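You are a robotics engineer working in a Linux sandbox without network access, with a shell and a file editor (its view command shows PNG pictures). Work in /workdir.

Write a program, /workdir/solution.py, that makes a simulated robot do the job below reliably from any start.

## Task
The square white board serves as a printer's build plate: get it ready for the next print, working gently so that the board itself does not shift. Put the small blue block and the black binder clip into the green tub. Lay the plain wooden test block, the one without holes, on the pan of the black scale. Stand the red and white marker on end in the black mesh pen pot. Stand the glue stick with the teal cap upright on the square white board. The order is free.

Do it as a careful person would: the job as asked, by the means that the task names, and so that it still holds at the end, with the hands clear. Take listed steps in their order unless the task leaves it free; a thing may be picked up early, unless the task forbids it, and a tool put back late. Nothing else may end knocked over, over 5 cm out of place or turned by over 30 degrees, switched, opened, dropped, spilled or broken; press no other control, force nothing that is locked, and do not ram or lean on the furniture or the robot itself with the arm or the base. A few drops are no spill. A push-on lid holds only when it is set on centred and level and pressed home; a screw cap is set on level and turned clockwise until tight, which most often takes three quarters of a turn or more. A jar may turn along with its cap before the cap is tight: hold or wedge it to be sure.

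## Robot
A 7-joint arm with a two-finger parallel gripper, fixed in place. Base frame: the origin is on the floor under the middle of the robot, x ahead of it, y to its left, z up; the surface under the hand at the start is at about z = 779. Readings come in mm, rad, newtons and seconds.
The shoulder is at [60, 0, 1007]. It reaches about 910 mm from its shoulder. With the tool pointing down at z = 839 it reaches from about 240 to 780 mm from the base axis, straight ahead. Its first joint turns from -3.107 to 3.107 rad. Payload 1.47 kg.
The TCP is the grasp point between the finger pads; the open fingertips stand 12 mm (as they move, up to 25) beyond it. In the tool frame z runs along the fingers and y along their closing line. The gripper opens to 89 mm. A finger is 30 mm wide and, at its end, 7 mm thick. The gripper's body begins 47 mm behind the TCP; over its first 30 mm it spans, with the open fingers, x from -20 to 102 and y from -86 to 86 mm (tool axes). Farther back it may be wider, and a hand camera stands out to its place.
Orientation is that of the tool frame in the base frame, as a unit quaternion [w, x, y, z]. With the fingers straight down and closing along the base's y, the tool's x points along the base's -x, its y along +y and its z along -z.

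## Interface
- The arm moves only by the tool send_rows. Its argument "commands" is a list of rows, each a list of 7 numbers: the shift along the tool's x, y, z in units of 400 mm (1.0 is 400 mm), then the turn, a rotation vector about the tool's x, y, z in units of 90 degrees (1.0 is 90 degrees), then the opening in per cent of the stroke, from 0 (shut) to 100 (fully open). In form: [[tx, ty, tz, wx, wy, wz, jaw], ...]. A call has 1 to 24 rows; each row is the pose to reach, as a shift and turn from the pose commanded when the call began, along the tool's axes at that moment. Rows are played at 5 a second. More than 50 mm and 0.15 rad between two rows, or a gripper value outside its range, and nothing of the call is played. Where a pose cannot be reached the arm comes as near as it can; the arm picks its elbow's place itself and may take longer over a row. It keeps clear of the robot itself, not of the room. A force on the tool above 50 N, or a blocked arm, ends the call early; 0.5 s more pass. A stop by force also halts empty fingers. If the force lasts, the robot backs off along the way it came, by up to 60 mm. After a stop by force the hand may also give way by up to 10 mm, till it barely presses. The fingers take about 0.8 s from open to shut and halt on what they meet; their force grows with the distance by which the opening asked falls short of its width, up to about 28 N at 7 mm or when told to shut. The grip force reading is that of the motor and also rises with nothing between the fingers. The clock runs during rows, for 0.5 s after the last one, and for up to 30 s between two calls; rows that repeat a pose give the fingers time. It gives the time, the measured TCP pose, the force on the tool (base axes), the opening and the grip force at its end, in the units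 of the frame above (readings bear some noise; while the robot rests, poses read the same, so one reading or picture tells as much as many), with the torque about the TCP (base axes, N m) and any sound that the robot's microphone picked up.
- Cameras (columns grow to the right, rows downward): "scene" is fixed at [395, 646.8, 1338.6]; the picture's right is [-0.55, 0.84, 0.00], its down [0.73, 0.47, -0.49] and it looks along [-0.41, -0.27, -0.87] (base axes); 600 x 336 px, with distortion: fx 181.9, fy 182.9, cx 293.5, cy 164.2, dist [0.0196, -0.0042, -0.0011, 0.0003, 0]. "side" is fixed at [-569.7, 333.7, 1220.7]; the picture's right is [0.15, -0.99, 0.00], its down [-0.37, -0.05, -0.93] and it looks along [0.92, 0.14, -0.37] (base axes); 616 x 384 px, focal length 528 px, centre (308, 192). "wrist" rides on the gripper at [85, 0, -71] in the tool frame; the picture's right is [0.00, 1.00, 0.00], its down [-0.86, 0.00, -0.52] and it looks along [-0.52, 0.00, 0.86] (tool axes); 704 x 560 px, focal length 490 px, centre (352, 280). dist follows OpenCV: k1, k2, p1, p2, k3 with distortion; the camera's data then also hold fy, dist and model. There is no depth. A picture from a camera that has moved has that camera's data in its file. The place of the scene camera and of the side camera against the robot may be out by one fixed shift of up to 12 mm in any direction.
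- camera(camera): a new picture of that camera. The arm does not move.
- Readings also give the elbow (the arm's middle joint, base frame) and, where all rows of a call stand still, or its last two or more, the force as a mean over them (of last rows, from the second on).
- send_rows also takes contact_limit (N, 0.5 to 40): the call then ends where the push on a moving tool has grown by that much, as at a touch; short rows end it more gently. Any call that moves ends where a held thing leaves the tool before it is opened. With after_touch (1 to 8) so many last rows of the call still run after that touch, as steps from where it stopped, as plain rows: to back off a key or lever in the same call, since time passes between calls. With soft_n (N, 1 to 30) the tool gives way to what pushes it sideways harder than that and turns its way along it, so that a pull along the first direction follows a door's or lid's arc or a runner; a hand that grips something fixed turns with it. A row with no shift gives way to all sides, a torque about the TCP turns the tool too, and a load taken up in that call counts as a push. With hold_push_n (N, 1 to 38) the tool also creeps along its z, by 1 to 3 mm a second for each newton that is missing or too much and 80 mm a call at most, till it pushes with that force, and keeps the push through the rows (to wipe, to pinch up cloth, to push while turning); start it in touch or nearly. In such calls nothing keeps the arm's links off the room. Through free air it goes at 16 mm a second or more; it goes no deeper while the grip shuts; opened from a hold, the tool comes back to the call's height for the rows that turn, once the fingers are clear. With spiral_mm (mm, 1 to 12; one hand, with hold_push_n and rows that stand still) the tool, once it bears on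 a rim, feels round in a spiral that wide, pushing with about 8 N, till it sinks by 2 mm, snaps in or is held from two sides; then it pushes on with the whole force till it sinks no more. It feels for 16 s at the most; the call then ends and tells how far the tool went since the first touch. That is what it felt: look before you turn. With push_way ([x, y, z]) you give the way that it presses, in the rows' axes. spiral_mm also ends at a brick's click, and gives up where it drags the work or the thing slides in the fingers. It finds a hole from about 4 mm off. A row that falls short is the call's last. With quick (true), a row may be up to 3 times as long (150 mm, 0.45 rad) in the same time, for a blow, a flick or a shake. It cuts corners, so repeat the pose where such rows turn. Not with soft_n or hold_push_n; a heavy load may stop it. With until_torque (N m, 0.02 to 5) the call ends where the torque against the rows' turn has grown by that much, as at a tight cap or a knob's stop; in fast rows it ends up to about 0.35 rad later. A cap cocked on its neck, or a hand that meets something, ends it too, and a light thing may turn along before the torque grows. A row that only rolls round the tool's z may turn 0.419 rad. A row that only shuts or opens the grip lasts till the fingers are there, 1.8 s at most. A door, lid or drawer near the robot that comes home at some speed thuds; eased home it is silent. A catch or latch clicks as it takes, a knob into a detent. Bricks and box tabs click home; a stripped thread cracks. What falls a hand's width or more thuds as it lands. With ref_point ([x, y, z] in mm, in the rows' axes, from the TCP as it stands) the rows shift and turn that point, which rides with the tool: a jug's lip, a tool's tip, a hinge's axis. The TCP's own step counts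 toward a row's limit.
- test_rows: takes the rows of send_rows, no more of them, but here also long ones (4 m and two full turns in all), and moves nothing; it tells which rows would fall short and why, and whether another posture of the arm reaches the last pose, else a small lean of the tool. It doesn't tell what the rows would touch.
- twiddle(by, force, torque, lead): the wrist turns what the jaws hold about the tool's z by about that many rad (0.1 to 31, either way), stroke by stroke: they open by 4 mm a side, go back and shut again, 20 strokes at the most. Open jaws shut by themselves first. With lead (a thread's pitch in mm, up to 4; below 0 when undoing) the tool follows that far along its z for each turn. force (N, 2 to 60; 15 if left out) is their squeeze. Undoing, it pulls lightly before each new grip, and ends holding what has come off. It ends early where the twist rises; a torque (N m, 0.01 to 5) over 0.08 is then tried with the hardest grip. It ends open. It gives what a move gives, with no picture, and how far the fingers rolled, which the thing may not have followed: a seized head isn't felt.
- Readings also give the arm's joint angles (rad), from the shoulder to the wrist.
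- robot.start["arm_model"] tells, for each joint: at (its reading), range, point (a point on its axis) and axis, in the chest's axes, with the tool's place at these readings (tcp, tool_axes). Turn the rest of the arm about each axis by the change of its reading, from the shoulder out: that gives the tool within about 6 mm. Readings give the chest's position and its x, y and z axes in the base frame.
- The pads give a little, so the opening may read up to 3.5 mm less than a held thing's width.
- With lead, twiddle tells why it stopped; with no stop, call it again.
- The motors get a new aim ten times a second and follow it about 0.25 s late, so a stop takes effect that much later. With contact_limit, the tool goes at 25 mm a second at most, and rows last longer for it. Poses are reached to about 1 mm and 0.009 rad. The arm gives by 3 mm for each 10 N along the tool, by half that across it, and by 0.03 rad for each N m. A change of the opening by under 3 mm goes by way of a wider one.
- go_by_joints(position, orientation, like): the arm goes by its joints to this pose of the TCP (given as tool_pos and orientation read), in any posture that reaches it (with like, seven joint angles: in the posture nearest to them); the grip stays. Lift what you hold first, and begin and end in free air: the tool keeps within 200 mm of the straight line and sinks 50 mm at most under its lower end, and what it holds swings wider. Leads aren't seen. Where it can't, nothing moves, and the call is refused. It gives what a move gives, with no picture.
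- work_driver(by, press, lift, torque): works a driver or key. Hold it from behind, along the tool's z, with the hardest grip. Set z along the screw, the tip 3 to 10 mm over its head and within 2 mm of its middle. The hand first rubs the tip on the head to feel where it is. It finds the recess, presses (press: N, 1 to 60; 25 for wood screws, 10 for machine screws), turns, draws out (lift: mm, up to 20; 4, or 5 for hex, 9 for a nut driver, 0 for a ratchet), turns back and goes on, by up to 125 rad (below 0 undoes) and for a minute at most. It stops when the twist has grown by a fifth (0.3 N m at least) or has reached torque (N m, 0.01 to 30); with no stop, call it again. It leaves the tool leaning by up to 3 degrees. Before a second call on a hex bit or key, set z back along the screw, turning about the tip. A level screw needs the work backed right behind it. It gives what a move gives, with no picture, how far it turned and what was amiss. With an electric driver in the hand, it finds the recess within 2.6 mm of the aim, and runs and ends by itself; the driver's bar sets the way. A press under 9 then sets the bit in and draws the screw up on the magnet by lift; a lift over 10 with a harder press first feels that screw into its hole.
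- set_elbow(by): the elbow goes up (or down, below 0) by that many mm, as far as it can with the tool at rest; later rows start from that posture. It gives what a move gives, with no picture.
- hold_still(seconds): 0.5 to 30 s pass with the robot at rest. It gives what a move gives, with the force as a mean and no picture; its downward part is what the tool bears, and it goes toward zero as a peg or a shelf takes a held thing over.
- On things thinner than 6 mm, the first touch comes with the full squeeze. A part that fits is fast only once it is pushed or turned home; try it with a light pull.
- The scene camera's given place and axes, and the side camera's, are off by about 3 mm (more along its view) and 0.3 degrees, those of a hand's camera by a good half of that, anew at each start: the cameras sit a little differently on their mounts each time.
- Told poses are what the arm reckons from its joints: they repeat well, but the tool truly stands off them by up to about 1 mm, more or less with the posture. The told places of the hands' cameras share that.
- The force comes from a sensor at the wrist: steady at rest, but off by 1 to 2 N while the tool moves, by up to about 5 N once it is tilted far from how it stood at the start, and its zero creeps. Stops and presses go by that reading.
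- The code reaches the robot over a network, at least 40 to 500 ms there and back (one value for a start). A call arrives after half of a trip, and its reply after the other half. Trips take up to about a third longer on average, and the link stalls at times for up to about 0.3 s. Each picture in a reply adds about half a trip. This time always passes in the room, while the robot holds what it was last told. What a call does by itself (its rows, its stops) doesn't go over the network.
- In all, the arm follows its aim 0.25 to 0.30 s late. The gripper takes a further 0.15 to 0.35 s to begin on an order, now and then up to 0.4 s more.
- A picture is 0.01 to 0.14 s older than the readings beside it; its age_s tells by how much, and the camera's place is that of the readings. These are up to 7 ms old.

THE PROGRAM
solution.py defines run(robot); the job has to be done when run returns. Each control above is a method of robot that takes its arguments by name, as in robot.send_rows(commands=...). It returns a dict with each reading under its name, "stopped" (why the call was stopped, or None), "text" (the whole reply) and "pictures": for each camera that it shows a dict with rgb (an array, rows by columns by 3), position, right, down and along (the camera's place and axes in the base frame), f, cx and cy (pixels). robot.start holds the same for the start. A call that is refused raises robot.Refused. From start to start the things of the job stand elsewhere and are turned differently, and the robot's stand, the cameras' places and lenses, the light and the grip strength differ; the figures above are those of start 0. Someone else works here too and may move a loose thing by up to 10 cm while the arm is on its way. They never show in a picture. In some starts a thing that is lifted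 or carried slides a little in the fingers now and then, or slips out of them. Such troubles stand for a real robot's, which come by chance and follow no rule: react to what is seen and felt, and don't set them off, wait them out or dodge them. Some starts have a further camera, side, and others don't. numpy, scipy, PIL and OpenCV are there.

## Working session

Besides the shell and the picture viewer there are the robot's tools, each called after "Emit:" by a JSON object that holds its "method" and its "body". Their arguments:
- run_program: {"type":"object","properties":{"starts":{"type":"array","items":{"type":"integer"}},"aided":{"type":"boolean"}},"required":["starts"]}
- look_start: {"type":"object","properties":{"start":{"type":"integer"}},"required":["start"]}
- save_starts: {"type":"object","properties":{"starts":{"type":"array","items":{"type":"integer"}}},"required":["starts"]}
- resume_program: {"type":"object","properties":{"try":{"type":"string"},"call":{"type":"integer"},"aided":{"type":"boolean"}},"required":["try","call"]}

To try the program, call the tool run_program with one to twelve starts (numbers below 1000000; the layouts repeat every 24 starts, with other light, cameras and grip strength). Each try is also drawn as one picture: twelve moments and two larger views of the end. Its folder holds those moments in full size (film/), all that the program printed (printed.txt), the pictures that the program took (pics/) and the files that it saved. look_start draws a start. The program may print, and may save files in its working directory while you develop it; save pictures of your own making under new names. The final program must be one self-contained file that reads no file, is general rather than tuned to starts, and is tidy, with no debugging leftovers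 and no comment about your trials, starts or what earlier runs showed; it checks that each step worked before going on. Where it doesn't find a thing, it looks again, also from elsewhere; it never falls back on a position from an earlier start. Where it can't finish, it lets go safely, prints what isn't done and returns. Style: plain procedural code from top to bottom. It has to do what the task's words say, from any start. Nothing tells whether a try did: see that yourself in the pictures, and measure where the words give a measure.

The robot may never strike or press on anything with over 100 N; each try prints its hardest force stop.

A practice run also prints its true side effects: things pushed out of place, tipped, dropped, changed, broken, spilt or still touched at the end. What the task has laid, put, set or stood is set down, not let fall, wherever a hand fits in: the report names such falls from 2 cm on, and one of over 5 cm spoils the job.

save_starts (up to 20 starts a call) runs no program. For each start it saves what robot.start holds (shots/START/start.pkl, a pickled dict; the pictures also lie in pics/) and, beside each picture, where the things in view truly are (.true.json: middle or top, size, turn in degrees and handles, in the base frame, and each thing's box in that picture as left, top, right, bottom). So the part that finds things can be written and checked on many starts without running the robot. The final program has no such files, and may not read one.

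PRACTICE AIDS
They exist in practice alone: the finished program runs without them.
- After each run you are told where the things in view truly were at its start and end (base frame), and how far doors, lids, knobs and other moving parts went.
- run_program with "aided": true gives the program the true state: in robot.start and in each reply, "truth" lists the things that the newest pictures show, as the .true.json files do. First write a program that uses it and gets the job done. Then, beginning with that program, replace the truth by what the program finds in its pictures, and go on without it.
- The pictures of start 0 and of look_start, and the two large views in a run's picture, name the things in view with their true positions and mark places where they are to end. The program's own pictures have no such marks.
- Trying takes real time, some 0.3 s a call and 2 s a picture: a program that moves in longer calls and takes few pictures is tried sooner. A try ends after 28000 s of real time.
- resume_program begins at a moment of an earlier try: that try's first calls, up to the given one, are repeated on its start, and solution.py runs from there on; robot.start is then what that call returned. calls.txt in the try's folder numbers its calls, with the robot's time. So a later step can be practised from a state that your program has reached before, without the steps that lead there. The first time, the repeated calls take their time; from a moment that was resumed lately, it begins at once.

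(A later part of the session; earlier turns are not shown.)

```bash
cd /workdir && cat src/b_vision.py
```

```text
# ---------------------------------------------------------------- pictures

def project(picture, points):
    offsets = np.asarray(points, float) - picture["position"]
    depth = np.maximum(offsets @ picture["along"], 1.0)[..., None]
    flat = np.stack([offsets @ picture["right"], offsets @ picture["down"]], -1)
    return flat * picture["f"] / depth + [picture["cx"], picture["cy"]]


def on_level(picture, pixels, z):
    """Where the rays through these pixels meet the level z."""
    flat = (np.asarray(pixels, float) - [picture["cx"], picture["cy"]]) / picture["f"]
    rays = picture["along"] + flat @ np.array([picture["right"], picture["down"]])
    return picture["position"] + rays * (z - picture["position"][2]) / np.minimum(rays[..., 2:], -0.01)


def crossing(pictures, points):
    """Where the rays from two cameras through two points meet, and by how much they miss."""
    eyes = np.array([picture["position"] for picture in pictures])
    rays = np.array(points) - eyes
    lengths = np.linalg.lstsq(rays.T * [1, -1], eyes[1] - eyes[0], rcond=None)[0]
    ends = eyes + rays * lengths[:, None]
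    return ends.mean(0), np.linalg.norm(ends[0] - ends[1])


def level_grid(centre, z, half, cell):
    steps = np.arange(-half, half + cell / 2, cell)
    x, y = np.meshgrid(centre[0] + steps, centre[1] + steps)
    return np.stack([x, y, np.full(x.shape, z)], -1)


def sample(picture, image, grid):
    """The image at the grid's points, and which of them the camera sees."""
    pixels = np.clip(project(picture, grid), -9, 9999).astype(np.float32)
    seen = cv2.remap(picture["free"], pixels, None, cv2.INTER_NEAREST) > 0
    return cv2.remap(image, pixels, None, cv2.INTER_LINEAR, borderMode=cv2.BORDER_REPLICATE), seen


def silhouette(picture, parts):
    """The mask of these convex parts."""
    mask = np.zeros(picture["rgb"].shape[:2], np.uint8)
    for points in parts:
        pixels = np.clip(project(picture, points), -9999, 9999).round().astype(np.int32)
        cv2.fillConvexPoly(mask, cv2.convexHull(pixels), 1)
    return mask


def disc(size):
    return cv2.getStructuringElement(cv2.MORPH_ELLIPSE, (int(size) | 1,) * 2)


def develop(picture, white):
    """Add log brightness, redness and blueness, with `white` taken as neutral."""
    smooth = cv2.GaussianBlur(picture["rgb"].astype(np.float32), (0, 0), 0.8)
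    logs = np.log(smooth * np.float32(200 / white) + 10)
    picture["light"] = logs.mean(2)
    picture["red"] = logs[..., 0] - logs[..., 1]
    picture["blue"] = logs[..., 2] - logs[..., 1]


def contrast(picture, name, at):
    """How far the thing's telling colour stands out at this pose; None if that is out of sight."""
    red, blue, light = picture["red"], picture["blue"], picture["light"]
    tint = {"block": blue, "wood": red - blue, "marker": red, "glue": -red, "tub": -red}.get(name, -light)
    parts = [apply(at, part) for part in telling_parts(name)]
    distance, nearest = cheapest_first((np.linalg.norm(part.mean(0) - picture["position"]), part) for part in parts)[0]
    inside = silhouette(picture, [nearest])
    depth = cv2.distanceTransform(inside, cv2.DIST_L2, 3) - cv2.distanceTransform(1 - inside, cv2.DIST_L2, 3)
    depth = np.clip(depth, -999, 999) * distance / picture["f"] * picture["free"]
    core, ring = depth > 2, (depth < -3) & (depth > -11)
    if min(core.sum(), ring.sum()) < 30:
        return None
    return np.percentile(tint[core], 25) - np.percentile(tint[ring], 40)


def colour_masks(picture, name):
    """Masks of the thing's telling colour, at several thresholds."""
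    red, blue, light = picture["red"], picture["blue"], picture["light"]
    millimetre = picture["f"] / (picture["position"][2] - BOARD_Z)
    if name == "block":
        masks = [(blue > t) & (red < -0.1) & (red > -0.85) & (light > 3.7) for t in (0.17, 0.1)]
    elif name == "wood":
        masks = [(red > 0.3 * t) & (red - blue > t) & (light > 3.7) for t in (0.36, 0.46, 0.58)]
    elif name == "marker":
        masks = [(red > t) & (blue > -0.4) for t in (0.6, 0.85)]
    elif name == "glue":
        masks = [(red < -t) & (blue > -0.07) & (blue < 0.25) for t in (0.45, 0.3)]
    elif name == "tub":
        masks = [(red < -t) & (blue < 0.05) for t in (0.3, 0.15)]
    elif name == "scale":
        masks = [light < t for t in (4.2, 3.9, 4.6)]
    else:
        ground = cv2.morphologyEx(cv2.convertScaleAbs(light, alpha=40), cv2.MORPH_CLOSE, disc(40 * millimetre)) / 40
        masks = [(ground - light > t) & (light < 4.4) & (np.abs(red - 0.1) < 0.35) for t in (1.25, 1.6, 0.9, 0.6, 0.4)]
        bluer = cv2.GaussianBlur(blue, (0, 0), 1.3 * millimetre) - cv2.GaussianBlur(blue, (0, 0), 25 * millimetre)
        masks += [(bluer > t) & (light < 4.5) for t in (0.02, 0.05, 0.09)]       # on dark ground
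        masks = [cv2.morphologyEx(np.uint8(mask), cv2.MORPH_OPEN, disc(6.5 * millimetre)) for mask in masks]
    masks = [cv2.morphologyEx(np.uint8(mask) & picture["free"], cv2.MORPH_OPEN, disc(3)) for mask in masks]
    if name in STICKS:
        masks = [cv2.morphologyEx(mask, cv2.MORPH_CLOSE, disc(5 * millimetre)) for mask in masks]
    return masks


def blobs(picture, name, z, smallest, largest, solid=0.7):
    """Outlines of the patches of the thing's colour whose length at level z is in range."""
    found = []
    for mask in colour_masks(picture, name):
        for contour in cv2.findContours(mask, cv2.RETR_LIST, cv2.CHAIN_APPROX_SIMPLE)[0]:
            hull = cv2.convexHull(contour)
            if -cv2.contourArea(contour, True) < max(20, solid * cv2.contourArea(hull)):
                continue
            footprint = np.float32(on_level(picture, hull[:, 0], z)[:, :2])
            if smallest < max(cv2.minAreaRect(footprint)[1]) < largest:
                found.append(hull[:, 0].astype(float))
    return found


def outline_misfit(guess, picture, parts, z, rest, pixel):
    """How far (mm) the parts at (x, y, yaw) stand out of their outlines, in each compass direction."""
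    at = pose((guess[0], guess[1], z), guess[2]) @ rest
    excess = [(project(picture, apply(at, points)) @ COMPASS.T).max(0) - (outline @ COMPASS.T).max(0) - 0.5
              for points, outline in parts]
    return np.concatenate(excess) * pixel


def fit_outlines(picture, parts, z, rest=UPRIGHT):
    """Slide and turn a thing on level z till its parts, (points, outline) pairs, fit.

    Gives the mean misfit and the pose.
    """
    points, outline = parts[0]
    centre = apply(rest, points).mean(0)
    spot = on_level(picture, centre_of(outline), z + centre[2])
    known = picture, parts, z, rest, (spot - picture["position"]) @ picture["along"] / picture["f"]
    guesses = [[*(spot - apply(pose(yaw=yaw), centre))[:2], yaw] for yaw in np.arange(12) * 30 * DEG]
    guess = guesses[np.argmin([np.abs(outline_misfit(guess, *known)).sum() for guess in guesses])]
    fit = least_squares(outline_misfit, guess, args=known, loss="soft_l1", x_scale=[1, 1, 0.03], max_nfev=20)
    return np.abs(fit.fun).mean(), pose((fit.x[0], fit.x[1], z), fit.x[2]) @ rest


def edge_field(light, seen):
    """Brightness gradients, with all clear edges counting about alike."""
    smooth = cv2.GaussianBlur(light, (0, 0), 1.0)
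    field = np.stack([cv2.Sobel(smooth, cv2.CV_32F, 1, 0), cv2.Sobel(smooth, cv2.CV_32F, 0, 1)]) / 8
    return field / (np.hypot(*field) + 0.02) * cv2.erode(np.uint8(seen), disc(5))


def edge_match(field, outline):
    """For each cell, how well a bright shape with this outline (in cells) fits there."""
    half = int(np.abs(outline).max()) + 3
    shape = np.zeros((2 * half + 1,) * 2, np.uint8)
    cv2.fillConvexPoly(shape, cv2.convexHull(np.int32((outline + half) * 16)), 255, cv2.LINE_AA, 4)
    kernels = [cv2.Sobel(shape, cv2.CV_32F, 1, 0), cv2.Sobel(shape, cv2.CV_32F, 0, 1)]
    match = sum(cv2.filter2D(f, -1, k, borderType=cv2.BORDER_CONSTANT) for f, k in zip(field, kernels))
    return match / np.hypot(*kernels).sum()


def ring_match(field, radius):
    """For each cell, how well a ring of this radius (in cells) fits there, be it bright or dark."""
    offsets = level_grid((0, 0), 0, int(radius) + 4, 1)
    angles = 2 * np.arctan2(offsets[..., 1], offsets[..., 0])
    ring = np.abs(np.linalg.norm(offsets, axis=2) - radius) < 2
    x, y = field
    match = cv2.filter2D(x * x - y * y, -1, ring * np.cos(angles)) + cv2.filter2D(2 * x * y, -1, ring * np.sin(angles))
    return match / ring.sum()


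# --------------------------------------------------------------- detectors

def detect_slab(pictures, length, width, z, shade):
    """The pose of a bright (shade 1) or dark (-1) rectangle in a mosaic of the pictures, or None.

    Each cell of the mosaic takes its darkest view, which leaves out the glare.
    """
    cell = 3.0
    grid = level_grid((300, 150), z, 810, cell)
    mosaic = np.full(grid.shape[:2], np.inf, np.float32)
    for picture in pictures:
        light, seen = sample(picture, picture["light"], grid)
        np.minimum(mosaic, light, out=mosaic, where=seen)
    seen = np.isfinite(mosaic)
    if not seen.any():
        return None
    tone = shade * np.where(seen, mosaic, 0)
    field = edge_field(tone, seen)
    inside = disc(min(length, width) / cell)
    alike = seen & (tone > shade * (np.percentile(mosaic[seen], 95) - 0.6))
    filled = cv2.filter2D(np.float32(alike), -1, inside / inside.sum())
    best, slab = 0.3, None
    for yaw in np.arange(0, np.pi / 2 if length == width else np.pi, 9 / length):
        outline = apply(pose(yaw=yaw), loop(length, width, 0))[:, :2] / cell
        score = edge_match(field, outline) * np.minimum(filled / 0.75, 1)
        if score.max() > best:
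            best, slab = score.max(), pose(grid.reshape(-1, 3)[score.argmax()], yaw)
    LOG('slab', length, best)
    return slab


def detect_pot(picture, z):
    """The pot shows as a dark disc, its foot, under a thin ring, its rim."""
    cell = 1.5
    centre = on_level(picture, (picture["cx"], picture["cy"]), z + POT_HEIGHT / 2)
    grids = [level_grid(centre, z + height, 400, cell) for height in (POT_FLOOR, POT_HEIGHT - 2)]
    foot, rim = [edge_field(*sample(picture, picture["light"], grid)) for grid in grids]
    radius = (POT_RADIUS - 1.5) / cell
    score = np.maximum(-edge_match(foot, COMPASS * radius), 0.01) * np.maximum(ring_match(rim, radius), 0.01)
    x, y, _ = grids[0].reshape(-1, 3)[score.argmax()]
    return [(0.14 / score.max(), pose((x, y, z)))]


def detect_clip(picture, z):
    """The clip's black body, turned so that its x points along the wire handles."""
    found = []
    lines = cv2.morphologyEx(picture["light"], cv2.MORPH_BLACKHAT, disc(5 * picture["f"] / (picture["position"][2] - z)))
    for outline in blobs(picture, "clip", z + 10, 22, 48):
        misfit, at = fit_outlines(picture, [(CLIP_BODY, outline)], z)
        options, wire = [at, at @ pose(yaw=np.pi)], []
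        for option in options:
            across = sample(picture, lines, apply(option, level_grid((27, 0), 4, 11, 1.0)))[0]
            wire.append(np.median(np.minimum(across[:11].max(0), across[12:].max(0))))
        found.append((misfit / 3 + 0.3 * (max(wire) < 0.06), options[np.argmax(wire)]))
    return found


def fit_standing(picture, cap, outline, z, heights):
    """The best fit of a standing stick whose colour shows from one of these heights upward."""
    tops = [np.maximum(cap, [-np.inf, -np.inf, height]) for height in heights]
    return cheapest_first(fit_outlines(picture, [(top, outline)], z) for top in tops)[0]


def detect_marker(picture, z):
    """The marker lying, from its long red cap and its short red tail, or standing on either."""
    found = []
    tails = blobs(picture, "marker", z + 9, 9, 26, 0.6)
    for cap, tail in itertools.product(blobs(picture, "marker", z + 9, 35, 62, 0.6), tails):
        ends = on_level(picture, [cap.mean(0), tail.mean(0)], z + 9)
        if 85 < np.linalg.norm(ends[0] - ends[1]) < 135:
            misfit, at = fit_outlines(picture, [(MARKER_CAP, cap), (MARKER_TAIL, tail)], z, resting("marker", TIPPED))
            found.append((misfit / 6, at))
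    for top in blobs(picture, "marker", z + 130, 13, 45):
        misfit, at = fit_standing(picture, MARKER_CAP, top, z, (88, 107, 126))
        found.append((0.5 + misfit / 4, at))
    return found


def detect_glue(picture, z):
    """The glue stick from its cap, whose glossy side may mirror the ground when it stands.

    The teal band near its foot tells which way a fallen one lies.
    """
    found = []
    band = [[(-10, y, height) for y in range(-8, 9, 2)] for height in range(8, 24)]
    for cap in blobs(picture, "glue", z + 50, 18, 75):
        misfit, at = fit_standing(picture, GLUE_CAP, cap, z, (57, 69, 81, 92))
        found.append((misfit / 2, at))
        misfit, at = fit_outlines(picture, [(GLUE_CAP, cap)], z, resting("glue", TIPPED))
        options = [turned(at, middle("glue", at), turn * DEG) for turn in np.r_[-20:21:2, 160:201:2]]
        stripe = [np.ptp(sample(picture, picture["red"], apply(option, band))[0].mean(1)) for option in options]
        if max(stripe) > 0.08:
            found.append((0.2 + misfit / 3, options[np.argmax(stripe)]))
    return found


def detect_scale(picture, z):
    """The scale, turned so that its y points from the display to the pan."""
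    found = []
    strips = [[(x, y, PAN_TOP) for x in range(-24, 25, 2)] for y in (-90, -76, -56)]
    for outline in blobs(picture, "scale", z + PAN_TOP, 190, 260, 0.55):
        misfit, at = fit_outlines(picture, [(SHAPES["scale"], outline)], z)
        options, display = [at, at @ pose(yaw=np.pi)], []
        for option in options:
            light = np.median(sample(picture, picture["light"], apply(option, strips))[0], axis=1)
            display.append(light[:2].mean() - light[2])
        found.append((misfit / 6, options[np.argmax(display)]))
    return found


def detect_box(picture, name, z):
    """A thing of one colour.  A block that has fallen may lie on its side or stand on end."""
    found = []
    length, width, height = np.ptp(SHAPES[name], axis=0)
    turns = [(0, UPRIGHT), (0.1, ON_SIDE), (0.15, TIPPED)] if name == "block" else [(0, UPRIGHT)]
    for outline in blobs(picture, name, z + height, 0.8 * width, 1.5 * length):
        for doubt, turn in turns:
            misfit, at = fit_outlines(picture, [(SHAPES[name], outline)], z, resting(name, turn))
            found.append((doubt + misfit / 4.3, at))
    return found


def detect(picture, name, z):
    """Poses in which the thing may rest on level z, as (doubt, pose), the likeliest first."""
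    special = {"pot": detect_pot, "clip": detect_clip, "marker": detect_marker,
               "glue": detect_glue, "scale": detect_scale}
    found = special[name](picture, z) if name in special else detect_box(picture, name, z)
    return cheapest_first(item for item in found if item[0] < 1)
```

```bash
cd /workdir && cat src/c_arm.py; cat src/z_harness.py; cat src/z_faults.py
```

```text
# ------------------------------------------------------------ arm and hand

STROKE = 89.0
ROWS = 24                                   # in one call
TOUCH = 3.5                                 # newtons
JOINT_LOW = np.array([-2.6, -1.5, -1.3, 0.35, -2.7, -1.25, -2.97])
JOINT_HIGH = np.array([2.6, 1.9, 1.3, 2.48, 2.7, 2.3, 2.97])
CLUTTER_Z = DESK_Z + 50                     # low things that the program doesn't map end here
CARRY_Z = CLUTTER_Z + 10
OPEN_AIR_Z = DESK_Z + 200


def forward(job, joints):
    """The tool's pose and each joint's point and axis at these joint angles."""
    arm = job["arm"]
    turns = Rotation.from_rotvec(arm["axis"] * (joints - arm["at"])[:, None]).as_matrix()
    axes, origin = np.eye(3), job["chest"]
    points, spins = [], []
    for point, axis, turn in zip(arm["point"], arm["axis"], turns):
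        points.append(origin + axes @ point)
        spins.append(axes @ axis)
        axes = axes @ turn
        origin = points[-1] - axes @ point
    tool = np.eye(4)
    tool[:3, :3], tool[:3, 3] = axes @ arm["tool_axes"].T, origin + axes @ arm["tcp"]
    return tool, np.array(points), np.array(spins)


def twist(tool):
    """How far the camera's side is turned from facing away from the shoulder."""
    return wrap(bearing(tool[:, 1]) + np.pi / 2 - bearing(tool[:3, 3] - SHOULDER))


def solve_joints(job, target, joints=None):
    """An elbow-up posture, well within the joints' ranges, that reaches the target, or None."""
    if np.linalg.norm(apply(target, (0, 0, -247)) - SHOULDER) > 725:
        return None
    if joints is None:
        joints = np.array([bearing(target[:3, 3] - SHOULDER), 0.1, 0, 1.3, 0, 1.2, -twist(target)])
    for _ in range(40):
        joints = np.clip(joints, JOINT_LOW, JOINT_HIGH)
        tool, points, spins = forward(job, joints)
        error = np.r_[(target[:3, 3] - tool[:3, 3]) / 300, tool[:3, :3] @ turn_between(tool, target)]
        if np.linalg.norm(error) < 0.002:
            return joints
        ease = np.where((joints > JOINT_LOW) & (joints < JOINT_HIGH), [1, 1, 0.3, 1, 1, 1, 1], 0.05)
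        jacobian = np.vstack([np.cross(spins, tool[:3, 3] - points).T / 300, spins.T]) * ease
        step = ease * (jacobian.T @ np.linalg.solve(jacobian @ jacobian.T + 1e-3 * np.eye(6), error))
        joints = joints + step * min(1, 0.4 / np.abs(step).max())
    return None


def fingertip(opening):
    """How far the tips stand beyond the TCP: the fingers swing on 55 mm links."""
    return np.sqrt(55 ** 2 - (opening / 2 - 9) ** 2) - 30


def finger_boxes(opening):
    """(low corner, high corner) of boxes in the tool frame; the first two are the tips."""
    tip, inner = fingertip(opening), opening / 2
    boxes = []
    for half, thick, front, back in ((15, 7, 0, 22), (16, 13, 22, 40), (16, 22, 40, 50), (18, 32, 50, 60), (18, 42, 60, 90)):
        boxes += [((-half, inner, tip - back), (half, inner + thick, tip - front)),
                  ((-half, -inner - thick, tip - back), (half, -inner, tip - front))]
    return boxes


BODY_BOXES = [((-20, -86, -77), (20, 86, -47)), ((20, -45, -130), (105, 45, -47)),
              ((-42, -58, -290), (42, 58, -77)), ((-64, -22, -130), (-42, 22, -77))]


def corners(boxes):
    return np.array([corner for low, high in boxes for corner in itertools.product(*zip(low, high))])


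def obstacles(job, *but):
    """Points on all mapped things but these."""
    clouds = [apply(at, SHAPES[name]) for name, at in job["things"].items() if name not in but]
    return np.vstack(clouds + [np.zeros((1, 3))])


def box_gap(points, boxes):
    low, high = np.array(boxes, float).transpose(1, 0, 2)[:, :, None]
    return np.linalg.norm(np.maximum(np.maximum(low - points, points - high), 0), axis=2).min()


def bounds(name):
    parts = np.split(SHAPES[name], [np.argmax(SHAPES[name][:, 0] > 11)]) if name == "clip" else [SHAPES[name]]
    return [(part.min(0), part.max(0)) for part in parts]


def clearance(points, tool, opening, held=None):
    """The gap between these points and the hand with what it holds, (name, pose in the hand)."""
    gap = box_gap(local(tool, points), finger_boxes(opening) + BODY_BOXES)
    if held:
        name, hold = held
        gap = min(gap, box_gap(local(tool @ hold, points), bounds(name)))
    return gap


def underside(job, tool):
    """The level of the lowest point of the hand and of what it holds."""
    level = apply(tool, corners(finger_boxes(job["opening"]) + BODY_BOXES))[:, 2].min()
    if job["held"]:
        name, hold = job["held"]
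        level = min(level, foot_level(name, tool @ hold))
    return level


def workable(job, tool, height, points):
    """Whether the arm can go straight down to this pose from that height, its wrist clear."""
    for higher in (height + 20, height, height / 2, height / 4, 0):
        joints = solve_joints(job, raised(tool, higher))
        if joints is None:
            return False
    wrist = forward(job, joints)[1][5]
    return (wrist[2] > CLUTTER_Z + 70 and np.linalg.norm(points - wrist, axis=1).min() > 110
            and np.linalg.norm((wrist - SHOULDER)[:2]) > 200)


def note(job, reply):
    """Take over the readings.  A thing that has slipped out is mapped below the hand."""
    w, x, y, z = reply["orientation"]
    job["tool"] = pose(reply["tool_pos"])
    job["tool"][:3, :3] = Rotation.from_quat([x, y, z, w]).as_matrix()
    job["joints"] = np.array(reply["joint angles"])
    job["opening"] = reply["opening"]
    job["stopped"] = reply["stopped"]
    if job["held"] and (job["opening"] < 4 or "left the tool" in (job["stopped"] or "")):
        name, hold = job["held"]
        at = job["tool"] @ hold
        job["things"][name] = raised(at, DESK_Z - foot_level(name, at))
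        job["held"] = None
        LOG('SLIP', name)


def rows_for(job, path):
    tool, jaw = job["tool"], 100 * min(job["jaw"] / STROKE, 1)
    return [np.r_[local(tool, at[:3, 3]) / 400, turn_between(tool, at) / (np.pi / 2), jaw].tolist() for at in path]


def follow(job, path, **limits):
    """Play the poses as rows; False if something stopped the arm."""
    for first in range(0, len(path), ROWS):
        note(job, job["robot"].send_rows(commands=rows_for(job, path[first:first + ROWS]), **limits))
        if job["stopped"]:
            return False
    return True


def line(start, end, step):
    shift, turn = end[:3, 3] - start[:3, 3], turn_between(start, end)
    count = 1 + int(max(np.linalg.norm(shift) / step, np.linalg.norm(turn) / 0.13))
    path = []
    for share in np.arange(1, count + 1) / count:
        at = pose(start[:3, 3] + share * shift)
        at[:3, :3] = start[:3, :3] @ Rotation.from_rotvec(share * turn).as_matrix()
        path.append(at)
    return path


def go_straight(job, target, step=20.0, **limits):
    return follow(job, line(job["tool"], target, step), **limits)


def arrived(job, target):
    return (np.linalg.norm(job["tool"][:3, 3] - target[:3, 3]) < 10
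            and np.linalg.norm(turn_between(job["tool"], target)) < 0.05)


def arc(job, goal, step):
    """The tool's poses as the joints ease from here to the posture `goal`, and their shares of the way."""
    count = 6
    while True:
        times = np.linspace(0, 1, count + 1)
        shares = times ** 2 * (3 - 2 * times)
        path = [forward(job, job["joints"] + (goal - job["joints"]) * share)[0] for share in shares]
        stride = max(max(np.linalg.norm(b[:3, 3] - a[:3, 3]) / step, np.linalg.norm(turn_between(a, b)) / 0.125)
                     for a, b in zip(path, path[1:]))
        if stride < 1:
            return path, shares
        count = int(count * stride) + 1


def route(job, target, goal, bow=None):
    """Poses to the target that pass over whatever stands in between.

    With a `bow`, the held thing goes no higher than need be, on a line bowed that far to one side.
    """
    held = job["held"]
    points = obstacles(job, held and held[0])
    points = points[points[:, 2] >= min(CLUTTER_Z - 10, points[:, 2].max())]
    load = apply(held[1], centre_of(SHAPES[held[0]])) if held else np.zeros(3)
    start, end = apply(job["tool"], load), apply(target, load)
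    left = direction(bearing(end - start) + np.pi / 2)
    path, shares = arc(job, goal, 24 if held else 42)
    path[0], path[-1] = job["tool"].copy(), target.copy()
    for at, share in zip(path[1:-1], shares[1:-1]):
        foot = underside(job, at)
        level = max(CARRY_Z, foot)
        if bow is not None:
            level = CARRY_Z
            at[:2, 3] += (start + share * (end - start) + bow * np.sin(np.pi * share) * left - apply(at, load))[:2]
        for higher in np.arange(level, points[:, 2].max() + 20, 10):
            if clearance(points, raised(at, higher - foot), max(job["opening"], job["jaw"]), held) < 20:
                level = higher + 10
        at[2, 3] += level - foot
    heights = np.array([at[2, 3] for at in path])
    for index, at in enumerate(path):
        at[2, 3] = (heights - 15 * np.abs(np.arange(len(path)) - index)).max()
    path = [job["tool"], *path, target]
    return [at for a, b in zip(path, path[1:]) if not np.allclose(a, b) for at in line(a, b, 45)]


def reaches_along(job, path):
    joints = job["joints"]
    for at in path[::3]:
        joints = solve_joints(job, at, joints)
        if joints is None:
            return False
    return True


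def low_route(job, target, goal):
    """The route that keeps the held thing lowest, so that it can't fall far."""
    paths = {bow: route(job, target, goal, bow) for bow in (0, 50, -50, 100, -100)}
    ways = [(max(at[2, 3] for at in path + [target]) + abs(bow) / 3, path) for bow, path in paths.items()]
    for _, path in cheapest_first(ways):
        if reaches_along(job, path):
            return path
    return route(job, target, goal)


def swing_over(job, target):
    """Go by joints to above the target.  The hand's way is then only roughly known, so it goes high."""
    start, end = [raised(at, max(0, OPEN_AIR_Z - underside(job, at))) for at in (job["tool"], target)]
    goal = solve_joints(job, end)
    if goal is not None and go_straight(job, start):
        x, y, z, w = Rotation.from_matrix(end[:3, :3]).as_quat().tolist()
        with contextlib.suppress(job["robot"].Refused):
            note(job, job["robot"].go_by_joints(position=end[:3, 3].tolist(), orientation=[w, x, y, z], like=goal.tolist()))


def travel(job, target):
    """Go through free air to the target; whether the arm got there."""
    goal = solve_joints(job, target)
    if goal is None:
        return False
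    for second_try in (False, True):
        elbow_astray = abs(job["joints"][2]) > 1.0 and not job["held"]
        if second_try or elbow_astray:
            swing_over(job, target)
        path = low_route(job, target, goal) if job["held"] else route(job, target, goal)
        for first in range(0, len(path), ROWS):
            leg = path[first:first + ROWS]
            if "would fall short" in job["robot"].test_rows(commands=rows_for(job, leg))["text"]:
                LOG('NOT BY ROWS')
                break
            if not follow(job, leg):
                return False
        if arrived(job, target):
            return True
    return False


def set_jaw(job, opening):
    job["jaw"] = opening
    follow(job, [job["tool"]] * 2)


def touch_down(job, target, beyond):
    """Sink to the target and up to `beyond` past it; whether something was touched."""
    near = raised(target, 8)
    return not follow(job, line(job["tool"], near, 25) + line(near, raised(target, -beyond), 2), contact_limit=TOUCH)


def back_off(job, target):
    """Go straight back, also past a stop for a thing that slips out on the way."""
    if not go_straight(job, target):
        go_straight(job, target)


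# ---- practice harness
import json as _json, time as _time
np.set_printoptions(suppress=True)
_N = {'small block eraser': 'block', 'binder clip': 'clip', 'wooden stop block': 'wood', 'marker pen': 'marker', 'glue stick': 'glue',
      'pen pot': 'pot', 'small parts tub': 'tub', 'kitchen scale pan': 'scale', 'square work board': 'board'}
_lines = []; _calls = []; _last = {}; _T = {'things': {}}
def LOG(*a):
    _lines.append(' '.join(str(np.round(x, 2)) if isinstance(x, (float, np.ndarray, np.floating)) else str(x) for x in a))
def TRUTH(job, r):
    for t in r['truth']:
        n = _N.get(t['name'])
        if not n: continue
        c = t.get('centre', t.get('top')); a = t['yaw'] * DEG
        z = 760 if n == 'scale' else t['foot_top_z'][0] if 'foot_top_z' in t else c[2] - (4 if n == 'pot' else 18)
        P = pose((c[0], c[1], z), a)
        if n == 'clip': P = P @ pose((0, -16, 0), np.pi / 2)
        if n == 'scale': P = P @ pose((0, -18, 0))
        if n in STICKS and t['foot_top_z'][1] - z < 40: P = P @ pose(yaw=np.pi / 2 * (n == "glue")) @ resting(n, TIPPED)
        if n == 'board': job['board'] = raised(P, 6)
        else: job['things'][n] = P
def CHECK(name, at, *more):
    t = _T['things'].get(name); e = ''
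    if t is not None:
        c = lambda P: apply(P, (SHAPES[name].min(0) + SHAPES[name].max(0)) / 2)
        ax = 2 if name in STICKS and not stands(name, at) else 0
        a = wrap(bearing(at[:, ax]) - bearing(t[:, ax]))
        a = 0 if name == 'pot' or stands(name, at) else wrap(2 * a) / 2 if name in ('block', 'wood', 'tub') else a
        d = c(at) - c(t); e = f"{'BIGERR' if np.linalg.norm(d) > (15 if isinstance(more[0], str) else 6) or abs(a) > .15 and not isinstance(more[0], str) else 'err'} {d.round(1).tolist()} {a / DEG:.0f}"
    LOG('found', name, middle(name, at).round(), e, *more)
class _Spy:
    def __init__(s, robot):
        s.r = robot; s.start = robot.start; s.Refused = robot.Refused; s.n = 0; s.rec('start', {}, robot.start)
    def rec(s, name, kw, r):
        e = {k: v for k, v in r.items() if k not in ('pictures', 'text', 'arm_model', 'truth')}
        e['call'] = name; e['n'] = s.n
        e['truth'] = {_N[t['name']]: t for t in r.get('truth', []) if t['name'] in _N and (t['name'] != 'pen pot' or 'top' in t)}
        _calls.append(e); TRUTH(_T, {'truth': list(e['truth'].values())})
        if 'tool_pos' in r:
            LOG(f"  #{s.n} {name} {len(kw.get('commands', []))} t{r['clock']} {r['tool_pos']} o{r['opening']} F{r['contact_force']} q{np.round(r['joint angles'], 1).tolist()}", (r['stopped'] or '')[:90], [l for l in r['text'].split('\n') if 'sound' in l or 'hear' in l] or '')
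        elif name == 'test_rows':
            if 'every' not in r['text']: LOG(f"  #{s.n} test", r['text'][:300])
        else: LOG(f"  #{s.n} {name} pic{sum(c['call'] == 'camera' for c in _calls)}")
        for k, t in e['truth'].items():
            v = np.array([*t.get('centre', t.get('top')), t['yaw'], t.get('tilt', 0)])
            if k not in _last or np.abs(v - _last[k]).max() > 1.5:
                _last[k] = v; LOG('      true', k, v.astype(int).tolist())
    def __getattr__(s, name):
        def call(**kw):
            try: r = getattr(s.r, name)(**kw)
            except s.Refused as e:
                LOG('  REFUSED', name, str(e)[:200]); raise
            s.n += 1; s.rec(name, kw, r); return r
        return call
_run = run
def run(robot):
    t0 = _time.process_time()
    try: _run(_Spy(robot))
    finally:
        LOG('cpu', _time.process_time() - t0)
        open('log.txt', 'w').write('\n'.join(_lines) + '\n'); _json.dump(_calls, open('calls.json', 'w'), default=lambda o: np.asarray(o).tolist())


# ---- practice only: drop things on purpose
class _Faulty:
    def __init__(s, robot):
        s.r = robot; s.start = robot.start; s.Refused = robot.Refused; s.open = 89; s.count = None; s.left = 7; s.shut = False
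        s.rng = np.random.default_rng(int(robot.start['pictures']['wrist']['rgb'][::9, ::9].sum())); s.again = False
    def __getattr__(s, name): return getattr(s.r, name)
    def send_rows(s, commands, **kw):
        holding = commands[0][6] == 0 and s.open > 4 and s.shut
        s.shut = commands[0][6] == 0
        if not holding: s.count = None
        elif s.count is None:
            s.count = int(s.rng.integers(2, 17 if s.open > 38 else 22 if 23 < s.open < 27 else 42)) if s.left and s.rng.random() < (0.15 if s.again else 0.9) else 9999
            s.again = False
        if holding and not kw and s.count < len(commands):
            k = s.count; rows = [list(r) for r in commands[:k + 3]]
            for r in rows[k:]: r[6] = (s.open + 10) / 0.89
            s.r.send_rows(commands=rows); s.r.send_rows(commands=[[0] * 6 + [rows[-1][6]]])
            r = dict(s.r.send_rows(commands=[[0] * 7] * 2)); r['stopped'] = 'INJECTED the held thing left the tool'
            s.left -= 1; s.count = None; s.again = True
        else:
            if holding: s.count = max(0, s.count - len(commands))
            r = s.r.send_rows(commands=commands, **kw)
        s.open = r['opening']; return r
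_spied = run
def run(robot): _spied(_Faulty(robot))
```

```bash
cd /workdir && cat src/d_task.py
```

```text
# ----------------------------------------------------------------- looking

LEVELS = {"block": BOARD_Z, "clip": BOARD_Z, "wood": BOARD_Z, "marker": BOARD_Z,
          "glue": DESK_Z, "pot": DESK_Z, "tub": BENCH_Z, "scale": BENCH_Z}
# Two sweeps over the arm's reach, as (distance, bearing in degrees) from the base.
SWEEPS = [
    [(700, angle) for angle in (90, 60, 30, 0, -30)] + [(430, angle) for angle in (-20, 15, 50, 85)],
    [(540, angle) for angle in range(125, -80, -25)] + [(800, angle) for angle in range(-45, 110, 30)],
]


def take_picture(job):
    picture = dict(job["robot"].camera(camera="wrist")["pictures"]["wrist"])
    for key in ("position", "right", "down", "along"):
        picture[key] = np.array(picture[key], float)
    picture["position"] += job["tool"][:3, :3] @ job["trim"]
    picture["tool"] = job["tool"]
    fingers = silhouette(picture, [apply(job["tool"], corners([part])) for part in finger_boxes(job["opening"])])
    picture["free"] = 1 - cv2.dilate(fingers, disc(19))
    develop(picture, job["white"])
    return picture


def view_pose(spot, height, lean=0, roll=0):
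    """The camera this high over the spot and aimed at it, swung by `lean` and `roll` degrees."""
    outward = spot - SHOULDER
    lean += np.interp(np.hypot(*outward[:2]), [250, 500, 750, 900], [-35, 0, 0, 15])
    aimed = hand_pose(spot, bearing(outward), CAMERA_LEAN + lean * DEG, roll * DEG)
    along = np.array([-np.sin(CAMERA_LEAN), 0, np.cos(CAMERA_LEAN)])
    return aimed @ pose(height / (aimed[2, :3] @ along) * along - CAMERA)


def views(job, targets):
    """Pictures from those of these poses that the empty hand reaches, taken as they are asked for."""
    job["jaw"] = STROKE
    for target in targets:
        if travel(job, target):
            yield take_picture(job)


def close_views(job, spot, height=300):
    swings = (0, 0), (0, 25), (0, -25), (22, 0), (-22, 0), (15, 15), (15, -15)
    return itertools.islice(views(job, [view_pose(spot, height, *swing) for swing in swings]), 4)


def sweep(job, places, centre=(0, 0)):
    spots = [distance * direction(angle * DEG) + [centre[0], centre[1], DESK_Z] for distance, angle in places]
    return list(views(job, [view_pose(spot, 510) for spot in spots]))


def trim_camera(job):
    """Measure how far the camera sits off its told place: half a turn about its axis shows that twice."""
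    cell, margin = 0.5, 36
    spot = 580 * direction(bearing(job["board"][:3, 3])) + [0, 0, BOARD_Z]
    pictures = list(views(job, [turned(view_pose(spot, 300), spot, turn * DEG) for turn in (-90, 90)]))
    if len(pictures) == 2:
        grid = level_grid(spot, BOARD_Z, 170, cell)
        first, second = [np.dstack(edge_field(*sample(picture, picture["light"], grid))) for picture in pictures]
        match = cv2.matchTemplate(second, first[margin:-margin, margin:-margin], cv2.TM_CCORR_NORMED)
        _, likeness, _, corner = cv2.minMaxLoc(match)
        if likeness > 0.15:
            job["trim"] = np.r_[np.subtract(corner, margin) * cell / 2, 0] @ pictures[0]["tool"][:3, :3]
        LOG('trim', job["trim"], likeness, np.median(match))


def on_board(job, point, margin=0):
    return np.abs(local(job["board"], point)[:2]).max() < BOARD_SIDE / 2 + margin


def plausible(job, name, picture, at):
    """Off the board, a dark patch or a piece of wood counts only if it wasn't there at first."""
    if name not in ("clip", "wood") or on_board(job, middle(name, at), 3):
        return True
    before = [value for value in (contrast(old, name, at) for old in job["survey"]) if value is not None]
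    return (contrast(picture, name, at) or 0) > 0.1 + 2 * max(before + [0])


def sightings(job, name, pictures):
    """Rough poses of the thing in far pictures, the likeliest first."""
    if name == "scale":
        slab = detect_slab(pictures, *np.ptp(SHAPES[name], axis=0)[:2], BENCH_Z + PAN_TOP, -1)
        return [] if slab is None else [raised(slab, -PAN_TOP)]
    found = [(doubt, at) for picture in pictures for doubt, at in detect(picture, name, LEVELS[name])
             if plausible(job, name, picture, at)]
    distinct = []
    for _, at in cheapest_first(found):
        if all(np.linalg.norm(middle(name, at) - middle(name, other)) > 80 for other in distinct):
            distinct.append(at)
    return distinct


def agreement(job, name, pictures, poses):
    """How far two views of the thing differ and the pose that they give together, or None."""
    centres = [middle(name, at) for at in poses]
    centre, miss = crossing(pictures, centres)
    height = centres[0][2] - foot_level(name, poses[0])
    level = centre[2] - height
    turn = np.linalg.norm(turn_between(*poses))
    if name == "pot" or all(stands(name, at) for at in poses):
        turn = 0
    elif name in ("block", "clip", "wood", "tub"):
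        turn = min(turn, np.pi - turn)
    if miss > 6 or not BENCH_Z - 20 < level < CLUTTER_Z:
        return None
    if turn > 20 * DEG and name != "block":     # the block may have tumbled into any pose
        return None
    ground, leeway = (BOARD_Z, 22) if on_board(job, centre) else (min(LEVELS[name], DESK_Z), 9)
    if name not in HOMES or abs(level - ground) < leeway:
        centre = on_level(pictures[0], project(pictures[0], centres[0]), ground + height)
    return miss / 6 + turn, pose(centre - centres[0]) @ poses[0], level


def confirm(job, name, guess):
    """Look at the guess from close by, from one side after another, till two views agree."""
    spot, level, earlier = middle(name, guess), foot_level(name, guess), []
    for picture in close_views(job, spot, 400 if name == "scale" else 300):
        found = [(doubt, at, picture) for doubt, at in detect(picture, name, level) if plausible(job, name, picture, at)]
        agreed = []
        for (doubt, at, view), (new_doubt, new_at, _) in itertools.product(earlier, found):
            pair = agreement(job, name, (view, picture), (at, new_at))
            if pair:
                agreed.append((doubt + new_doubt + pair[0] + np.linalg.norm(middle(name, at) - spot) / 300, pair[1], doubt, new_doubt, pair[0], pair[2]))
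        if agreed:
            job["things"][name] = cheapest_first(agreed)[0][1]
            CHECK(name, job["things"][name], np.array(cheapest_first(agreed)[0][2:]), len(agreed))
            return True
        earlier += found
    LOG('NOT CONFIRMED', name, spot, len(earlier))
    return False


def find(job, name):
    """Map the thing afresh: where it was last seen, else round there, else anywhere in reach."""
    searches = [(places, (0, 0)) for places in SWEEPS[::-1]]
    last = job["things"].get(name)
    if last is not None:
        if confirm(job, name, last):
            return True
        searches.insert(0, ([(170, angle) for angle in range(0, 360, 90)], middle(name, last)))
    for places, centre in searches:
        if any(confirm(job, name, guess) for guess in sightings(job, name, sweep(job, places, centre))[:3]):
            return True
    return False


def survey(job):
    """Find the board, take the camera's white from it and map all things roughly."""
    pictures = job["survey"] = []
    for places in SWEEPS:
        pictures += sweep(job, places)
        job["board"] = detect_slab(pictures, BOARD_SIDE, BOARD_SIDE, BOARD_Z, 1)
        if job["board"] is not None:
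            break
    else:
        return False
    grid = apply(job["board"], level_grid((0, 0), 0, 130, 10))
    patches = [sample(picture, picture["rgb"], grid) for picture in pictures]
    job["white"] = np.median(np.vstack([colours[seen] for colours, seen in patches]), axis=0)
    LOG('white', job["white"])
    trim_camera(job)
    for picture in pictures:
        develop(picture, job["white"])
        picture["position"] += picture["tool"][:3, :3] @ job["trim"]
    for name in SHAPES:
        for at in sightings(job, name, pictures)[:1]:
            job["things"][name] = at
            CHECK(name, at, 'hint')
    for name in ("glue", "pot"):            # the tall ones, which the hand must steer round
        find(job, name)
    return True


def find_bare_spots(job):
    """Note the spots near the board's middle that have nothing but white round them."""
    cell = 5.0
    grid = apply(job["board"], level_grid((0, 0), 0, 125, cell))
    for picture in close_views(job, job["board"][:3, 3], 400):
        bare = True
        for channel, limit in (("light", 0.5), ("red", 0.15), ("blue", 0.15)):
            values, seen = sample(picture, picture[channel], grid)
            bare &= seen & (np.abs(values - np.median(values)) < limit)
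        room = cv2.distanceTransform(np.pad(np.uint8(bare), 1), cv2.DIST_L2, 3)[1:-1, 1:-1] * cell
        spots = grid[::3, ::3][room[::3, ::3] > 32]
        job["spots"] = spots[np.argsort(np.linalg.norm(local(job["board"], spots), axis=1))][:12]
        if len(spots):
            return True
    return False


def shows_inside(job, name):
    """Whether two views show the thing's colour in the tub, or over the pot and not beside its foot."""
    home = job["things"][HOMES[name]]
    level = home[2, 3] + (POT_HEIGHT if name == "marker" else TUB_FLOOR)
    earlier = []
    for picture in close_views(job, middle(HOMES[name], home)):
        found = [(picture, on_level(picture, centre_of(outline), level))
                 for outline in blobs(picture, name, level, 12, 65, 0.5)]
        crossings = [crossing(*zip(old, new)) for old, new in itertools.product(earlier, found)]
        x, y, z = local(home, np.reshape([point for point, miss in crossings if miss < 8], (-1, 3))).T
        if name == "marker":
            over = (np.hypot(x, y) < POT_RADIUS + 12) & (np.abs(z - POT_HEIGHT - 18) < 42)
            beside = (np.abs(np.hypot(x, y) - POT_RADIUS - 60) < 45) & (np.abs(z - 15) < 20)
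            inside = over.any() and not beside.any()
        else:
            inside = ((np.abs(x) < 52) & (np.abs(y) < 37) & (np.abs(z - 15) < 40)).any()
        if inside:
            LOG('INSIDE', name)
            return True
        earlier += found
    return False


def mapped_at_home(job, name):
    at = job["things"][name]
    if name == "glue":
        return stands(name, at) and on_board(job, at[:3, 3], -30)
    place, half = {"scale": (PAN, (85, 85)), "tub": (pose(), (57, 42)), "pot": (pose(), POT_RADIUS)}[HOMES[name]]
    return (np.abs(local(job["things"][HOMES[name]] @ place, apply(at, SHAPES[name]))[:, :2]) < half).all()


def is_home(job, name):
    """Look whether the thing is where it has to end."""
    if name != "glue" and not find(job, HOMES[name]):
        return False
    if HOMES[name] in ("tub", "pot"):
        return shows_inside(job, name)
    return find(job, name) and mapped_at_home(job, name)


# ---------------------------------------------------------------- planning

HOMES = {"clip": "tub", "block": "tub", "wood": "scale", "marker": "pot", "glue": "board"}
TIP_GAP = 1.2                               # between the shut fingertips and the ground
HOVER = 62.0
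PAN = pose((0, 18, PAN_TOP))


def low_grasp(spot, heading, lean, roll, width):
    """The pads' lowest part over the spot, their lowest corner just off the ground there."""
    tool = hand_pose((0, 0, 0), heading, lean, roll)
    pad = apply(tool, (-9 * np.sin(2 * lean), 0, fingertip(width) - 7))
    lowest = apply(tool, corners(finger_boxes(width)[:2]))[:, 2].min()
    tool[:3, 3] = spot - [pad[0], pad[1], lowest - TIP_GAP]
    return tool


def grasps_from_above(name, at):
    """Ways to take a standing stick by its top: (cost, the tool's pose, the stick's pose in the hand)."""
    spot = apply(at, centre_of(SHAPES[name])) + [0, 0, np.ptp(SHAPES[name][:, 2]) / 2 - 26]
    ways = []
    for turn, lean in itertools.product(range(-150, 151, 15), (0, 10, 20, 30, 38, 46)):
        tool = hand_pose(spot, bearing(spot - SHOULDER) + turn * DEG, lean * DEG) @ pose((0, 0, -10))
        ways.append((lean + abs(turn) / 10, tool, np.linalg.inv(tool) @ at))
    return ways


def grasps(name, at, aside):
    """Ways to take the thing: (cost, the tool's pose, the thing's pose in the hand)."""
    if stands(name, at):
        return grasps_from_above(name, at)
    centre, yaw = apply(at, centre_of(SHAPES[name])), lengthwise(name, at)
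    ways, choices = [], []
    if name in STICKS and not aside:
        # Held at the end that is on the camera's side, it comes upright as the hand tips up.
        for turn, lean in itertools.product((0, 180) if name == "marker" else (0,), (-5, -15, -25, 3)):
            choices.append((abs(lean + 7), yaw + turn * DEG, np.ptp(SHAPES[name][:, 2]) / 2 - 19, lean))
    else:
        turns = range(0, 360, 90 if name in ("block", "clip") else 180)
        for turn, lean, side in itertools.product(turns, (-10, 0, 10, 18, 25, 31, 37, 43), (0, -1, 1)):
            heading = yaw + turn * DEG
            ahead = 20 * side - 0.45 * lean if name == "wood" else 10 * side
            if name == "clip":
                ahead += (middle(name, at) - centre) @ direction(heading)
            choices.append((abs(lean) + 40 * abs(side) + 60 * (turn % 180 > 0), heading, ahead, lean))
    # The hand may come a little askew: the shutting fingers square the thing up.
    slants = (0, 0), (5, 0), (-5, 0), (10, 0), (-10, 0), (0, 10), (0, -10)
    for (cost, heading, ahead, lean), (roll, skew) in itertools.product(choices, slants):
        spot = np.r_[centre[:2], foot_level(name, at)] + ahead * direction(heading)
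        width = np.ptp(apply(at, SHAPES[name]) @ direction(heading + np.pi / 2))
        tool = low_grasp(spot, heading + skew * DEG, lean * DEG, roll * DEG, width)
        square = low_grasp(spot, heading, lean * DEG, 0, width)
        ways.append((cost + 10 * abs(twist(square)) + 5 * abs(roll + skew), tool, np.linalg.inv(square) @ at))
    return ways


def goals(job, name, plan):
    """Poses in which the thing may be left: at its home, or aside on the board where it is easier to take."""
    turns = np.arange(24) * 15 * DEG
    at = job["things"][name]
    rest = resting(name, pose(yaw=-lengthwise(name, at)) @ at)
    if plan["aside"]:
        outward = bearing(job["board"][:3, 3])
        spots = [job["board"][:3, 3] + apply(pose(yaw=outward), (x, y, 0)) for x in (-60, 0) for y in (0, -70, 70)]
        return [pose(spot, outward + turn * DEG) @ rest for spot in spots for turn in range(-120, 121, 20)]
    if name == "glue":
        return [pose(spot, yaw) for spot in job["spots"] for yaw in turns]
    home = job["things"][HOMES[name]]
    if name == "block":
        spots = itertools.product((-29, -18, 18, 29), (-10, 0, 10), [TUB_FLOOR])
        return [home @ pose(spot, yaw) @ rest for spot in spots for yaw in turns[::2]]
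    if name == "clip":
        return [home @ pose((x, 0, TUB_FLOOR), yaw) @ rest for x in (-7, 7) for yaw in turns[::6]]
    if name == "wood":
        return [home @ PAN @ pose(yaw=yaw) @ rest for yaw in turns]
    hand = local(plan["hold"], (0, 0, -100)) - centre_of(SHAPES[name])
    end = resting(name, UPRIGHT if hand[2] > 0 else UPSIDE_DOWN)
    # A marker held from the side can only swing away from the hand, so it is aimed short of the pot's middle.
    return [home @ pose((0, 0, POT_FLOOR), yaw) @ end @ pose(hand * [0.07, 0.07, 0]) for yaw in turns]


def approach_height(name):
    return POT_HEIGHT + 27 if name == "marker" else HOVER


def fingertips(tool, opening):
    return list(apply(tool, [(0, side * opening / 2, fingertip(opening)) for side in (-1, 1)]))


def blocked(job, tool, opening):
    """A cost for bringing the fingertips near places where they have met something in their way."""
    pairs = itertools.product(fingertips(tool, opening), job["blocked"])
    return sum(60 * np.exp(-np.linalg.norm(tip - other) / 8) for tip, other in pairs)


def plan_release(job, name, plan):
    """The best reachable pose of the tool for letting go, or None."""
    walls = obstacles(job, name, "scale", "block", "clip")
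    contents = obstacles(job, name, "scale", "tub")     # the block or the clip may lie on the other if need be
    ways = []
    for goal in goals(job, name, plan):
        tool = goal @ np.linalg.inv(plan["hold"])
        gap, room = [min(10, clearance(points, raised(tool, 6), plan["width"] + 10, (name, plan["hold"])))
                     for points in (walls, contents)]
        cost = 2 * abs(twist(tool) - twist(plan["grasp"]) / 2) + 60 / (gap + 1) + 60 / (room + 1)
        cost += blocked(job, tool, plan["width"])
        if HOMES[name] == "tub":    # the hand overhangs: keep it towards the board, where the air is known to be free
            cost += np.abs(local(job["board"], apply(tool, corners(BODY_BOXES)))[:, :2]).max() / 5
        if gap > 0:
            ways.append((cost, tool))
    for _, tool in cheapest_first(ways):
        if workable(job, tool, approach_height(name), walls):
            return tool
    return None


def plan_move(job, name, aside):
    """The best grasp that has room and a way to let go at the home (or aside), or None."""
    at, points, ways, dead_ends = job["things"][name], obstacles(job, name, "scale"), [], []
    if foot_level(name, at) < DESK_Z - 8:       # down on the bench, the plate's edge may be in the way
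        plate = level_grid(middle(name, at), DESK_Z - 2, 70, 4).reshape(-1, 3)
        points = np.vstack([points] + [point for point in plate if on_board(job, point, 3)])
    for (cost, tool, hold), slack in itertools.product(grasps(name, at, aside), (20, 9)):
        width = np.ptp(apply(hold, SHAPES[name])[:, 1])
        gap = clearance(points, tool, width + slack)
        if gap > 0:
            plan = {"grasp": tool, "hold": hold, "width": width, "opening": width + slack, "aside": aside}
            ways.append((cost + 2 * (20 - slack) + 10 * max(0, 8 - gap) + blocked(job, tool, width + slack), plan))
    for cost, plan in cheapest_first(ways):
        if any(np.allclose(plan["hold"], hold) for hold in dead_ends) or not workable(job, plan["grasp"], HOVER, points):
            continue
        plan["release"] = plan_release(job, name, plan)
        if plan["release"] is not None:
            LOG(name, 'cost', cost, 'lean/roll', np.degrees(np.arcsin(plan["grasp"][2, :2])), plan["opening"])
            return plan
        dead_ends.append(plan["hold"])
    LOG('NO PLAN', name)
    return None


# ----------------------------------------------------------------- the job

def still_there(job, name):
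    value = contrast(take_picture(job), name, job["things"][name])
    LOG('still' if value is None or value > 0.08 else 'GONE', name, value)
    return value is None or value > 0.08


def marker_sits_true(job):
    """Whether the held marker hasn't swung between the pads, which would move its cap's edge in the picture."""
    picture, at = take_picture(job), job["tool"] @ job["held"][1]
    edge, pads = MARKER_CAP[:, 2].min(), local(at, job["tool"][:3, 3])[2]
    facing = at @ pose(yaw=bearing(local(at, picture["position"])))
    strip = [[(9, y, edge + share * (pads - edge)) for y in range(-6, 7)] for share in np.linspace(0.4, 0.8, 9)]
    red, _ = sample(picture, picture["red"], apply(facing, strip))
    LOG('strip', np.percentile(red, 35, axis=1), pads)
    return np.all((np.percentile(red, 35, axis=1) > 0.25) == (pads > edge))


def reach_down(job, name, plan):
    """Bring the open fingers round the thing, feeling for the ground under a low one; whether they got there."""
    if stands(name, job["things"][name]):
        return not touch_down(job, plan["grasp"], 0)
    touch_down(job, plan["grasp"], 28)
    short = job["tool"][2, 3] - plan["grasp"][2, 3]
    LOG('touch', short)
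    go_straight(job, raised(job["tool"], TIP_GAP + max(0, fingertip(plan["width"]) - fingertip(plan["opening"]))))
    return short < 6


def pick_up(job, name, plan, watchful):
    """Take the thing and lift it; whether it is in the hand."""
    above = raised(plan["grasp"], HOVER)
    job["jaw"] = plan["opening"]
    if not travel(job, above) or watchful and not still_there(job, name):
        return False
    if not reach_down(job, name, plan):
        job["blocked"] += fingertips(plan["grasp"], plan["opening"])
        LOG('BLOCKED', name)
    elif not watchful or still_there(job, name):
        set_jaw(job, 0)
        if 5 < job["opening"] < min(plan["width"] + 10, plan["opening"] - 2):
            job["held"] = name, plan["hold"]
        else:
            LOG('BAD WIDTH', name, job["opening"])
            job["blocked"] += fingertips(plan["grasp"], plan["opening"])
            set_jaw(job, plan["opening"])
    back_off(job, above)
    return bool(job["held"])


def let_go(job):
    name, hold = job["held"]
    job["things"][name], job["held"] = job["tool"] @ hold, None
    set_jaw(job, job["opening"] + 10)


def carry(job, name, plan, target):
    """Take the held thing to the target; whether it got there and still sits well in the hand.

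    The hand turns over the board first, where a thing that slips out is easily taken up again.
    """
    stops = [target]
    if HOMES[name] in ("tub", "pot") and not plan["aside"]:
        limit = 90 - np.ptp(SHAPES[name], axis=0).max() / 2
        spot = apply(job["board"], np.clip(local(job["board"], target[:3, 3]), -limit, limit))
        stop = pose(yaw=bearing(spot) - bearing(target[:3, 3])) @ target
        stop[:2, 3] = spot[:2]
        stop = raised(stop, CARRY_Z - underside(job, stop))
        if solve_joints(job, stop) is not None and clearance(obstacles(job, name), stop, plan["width"], job["held"]) > 20:
            stops.insert(0, stop)
    from_the_side = name == "marker" and abs(target[2, 2]) < 0.7
    return all(travel(job, stop) and job["held"] and (not from_the_side or marker_sits_true(job)) for stop in stops)


def set_down(job, name, plan):
    """Carry the held thing to its place, and let go if it comes to rest there."""
    tool = plan["release"]
    above = raised(tool, approach_height(name))
    if not carry(job, name, plan, above):
        LOG('NOT CARRIED', name)
        return
    touched = touch_down(job, tool, 15)
    LOG('set down', name, job["tool"][2, 3] - tool[2, 3])
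    if job["held"] and touched and job["tool"][2, 3] - tool[2, 3] < 28:
        let_go(job)
    elif job["held"]:
        job["blocked"] += fingertips(tool, plan["width"])
        LOG('BLOCKED', name)
    back_off(job, above)


def put_back(job, tool):
    """Free the hand: set the held thing down at this pose, or else below where it is."""
    travel(job, raised(tool, HOVER))
    if job["held"]:
        above, (name, hold) = job["tool"], job["held"]
        touch_down(job, raised(above, BOARD_Z - foot_level(name, above @ hold)), 30)
        if job["held"]:
            let_go(job)
        back_off(job, above)


def bring_home(job, name):
    """Move the thing to its home, starting over when it is moved, missed or slips; whether it is there."""
    last = None
    for _ in range(6):
        LOG('=====', name)
        home_found = find_bare_spots(job) if name == "glue" else find(job, HOMES[name])
        if not (home_found and find(job, name)):
            return False
        if mapped_at_home(job, name):
            return True
        plan = plan_move(job, name, aside=False) or plan_move(job, name, aside=True)
        if plan is None:
            return False
        # A thing that seemed gone but is found unmoved doesn't show well in the hand's shadow.
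        spot = middle(name, job["things"][name])
        watchful, last = last is None or np.linalg.norm(spot - last) > 6, spot
        if pick_up(job, name, plan, watchful):
            last = None
            set_down(job, name, plan)
            if job["held"]:
                put_back(job, plan["grasp"])
            elif is_home(job, name):
                return True
    return False


def work_through(job):
    """Clear the board, coming back to what others were in the way of, then fetch the glue stick."""
    for name in ["clip", "block", "wood", "marker"] * 2 + ["glue"]:
        if name in job["undone"] and bring_home(job, name):
            job["undone"].remove(name)


def run(robot):
    job = {"robot": robot, "arm": {key: np.array(value) for key, value in robot.start["arm_model"].items()},
           "chest": np.array(robot.start["chest position"]), "white": np.full(3, 200.0), "trim": np.zeros(3),
           "things": {}, "blocked": [], "held": None, "jaw": STROKE, "undone": list(HOMES)}
    note(job, robot.start)
    try:
        if survey(job):
            for _ in range(2):
                work_through(job)
                LOG('===== final check')
                job["undone"] = [name for name in HOMES if not is_home(job, name)]
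                if not job["undone"]:
                    break
    except robot.Refused as refusal:
        print("The robot refused a move:", refusal)
        if job["held"]:
            with contextlib.suppress(robot.Refused):
                put_back(job, job["tool"])
    for name in job["undone"]:
        print("Not done:", LABELS[name])
```

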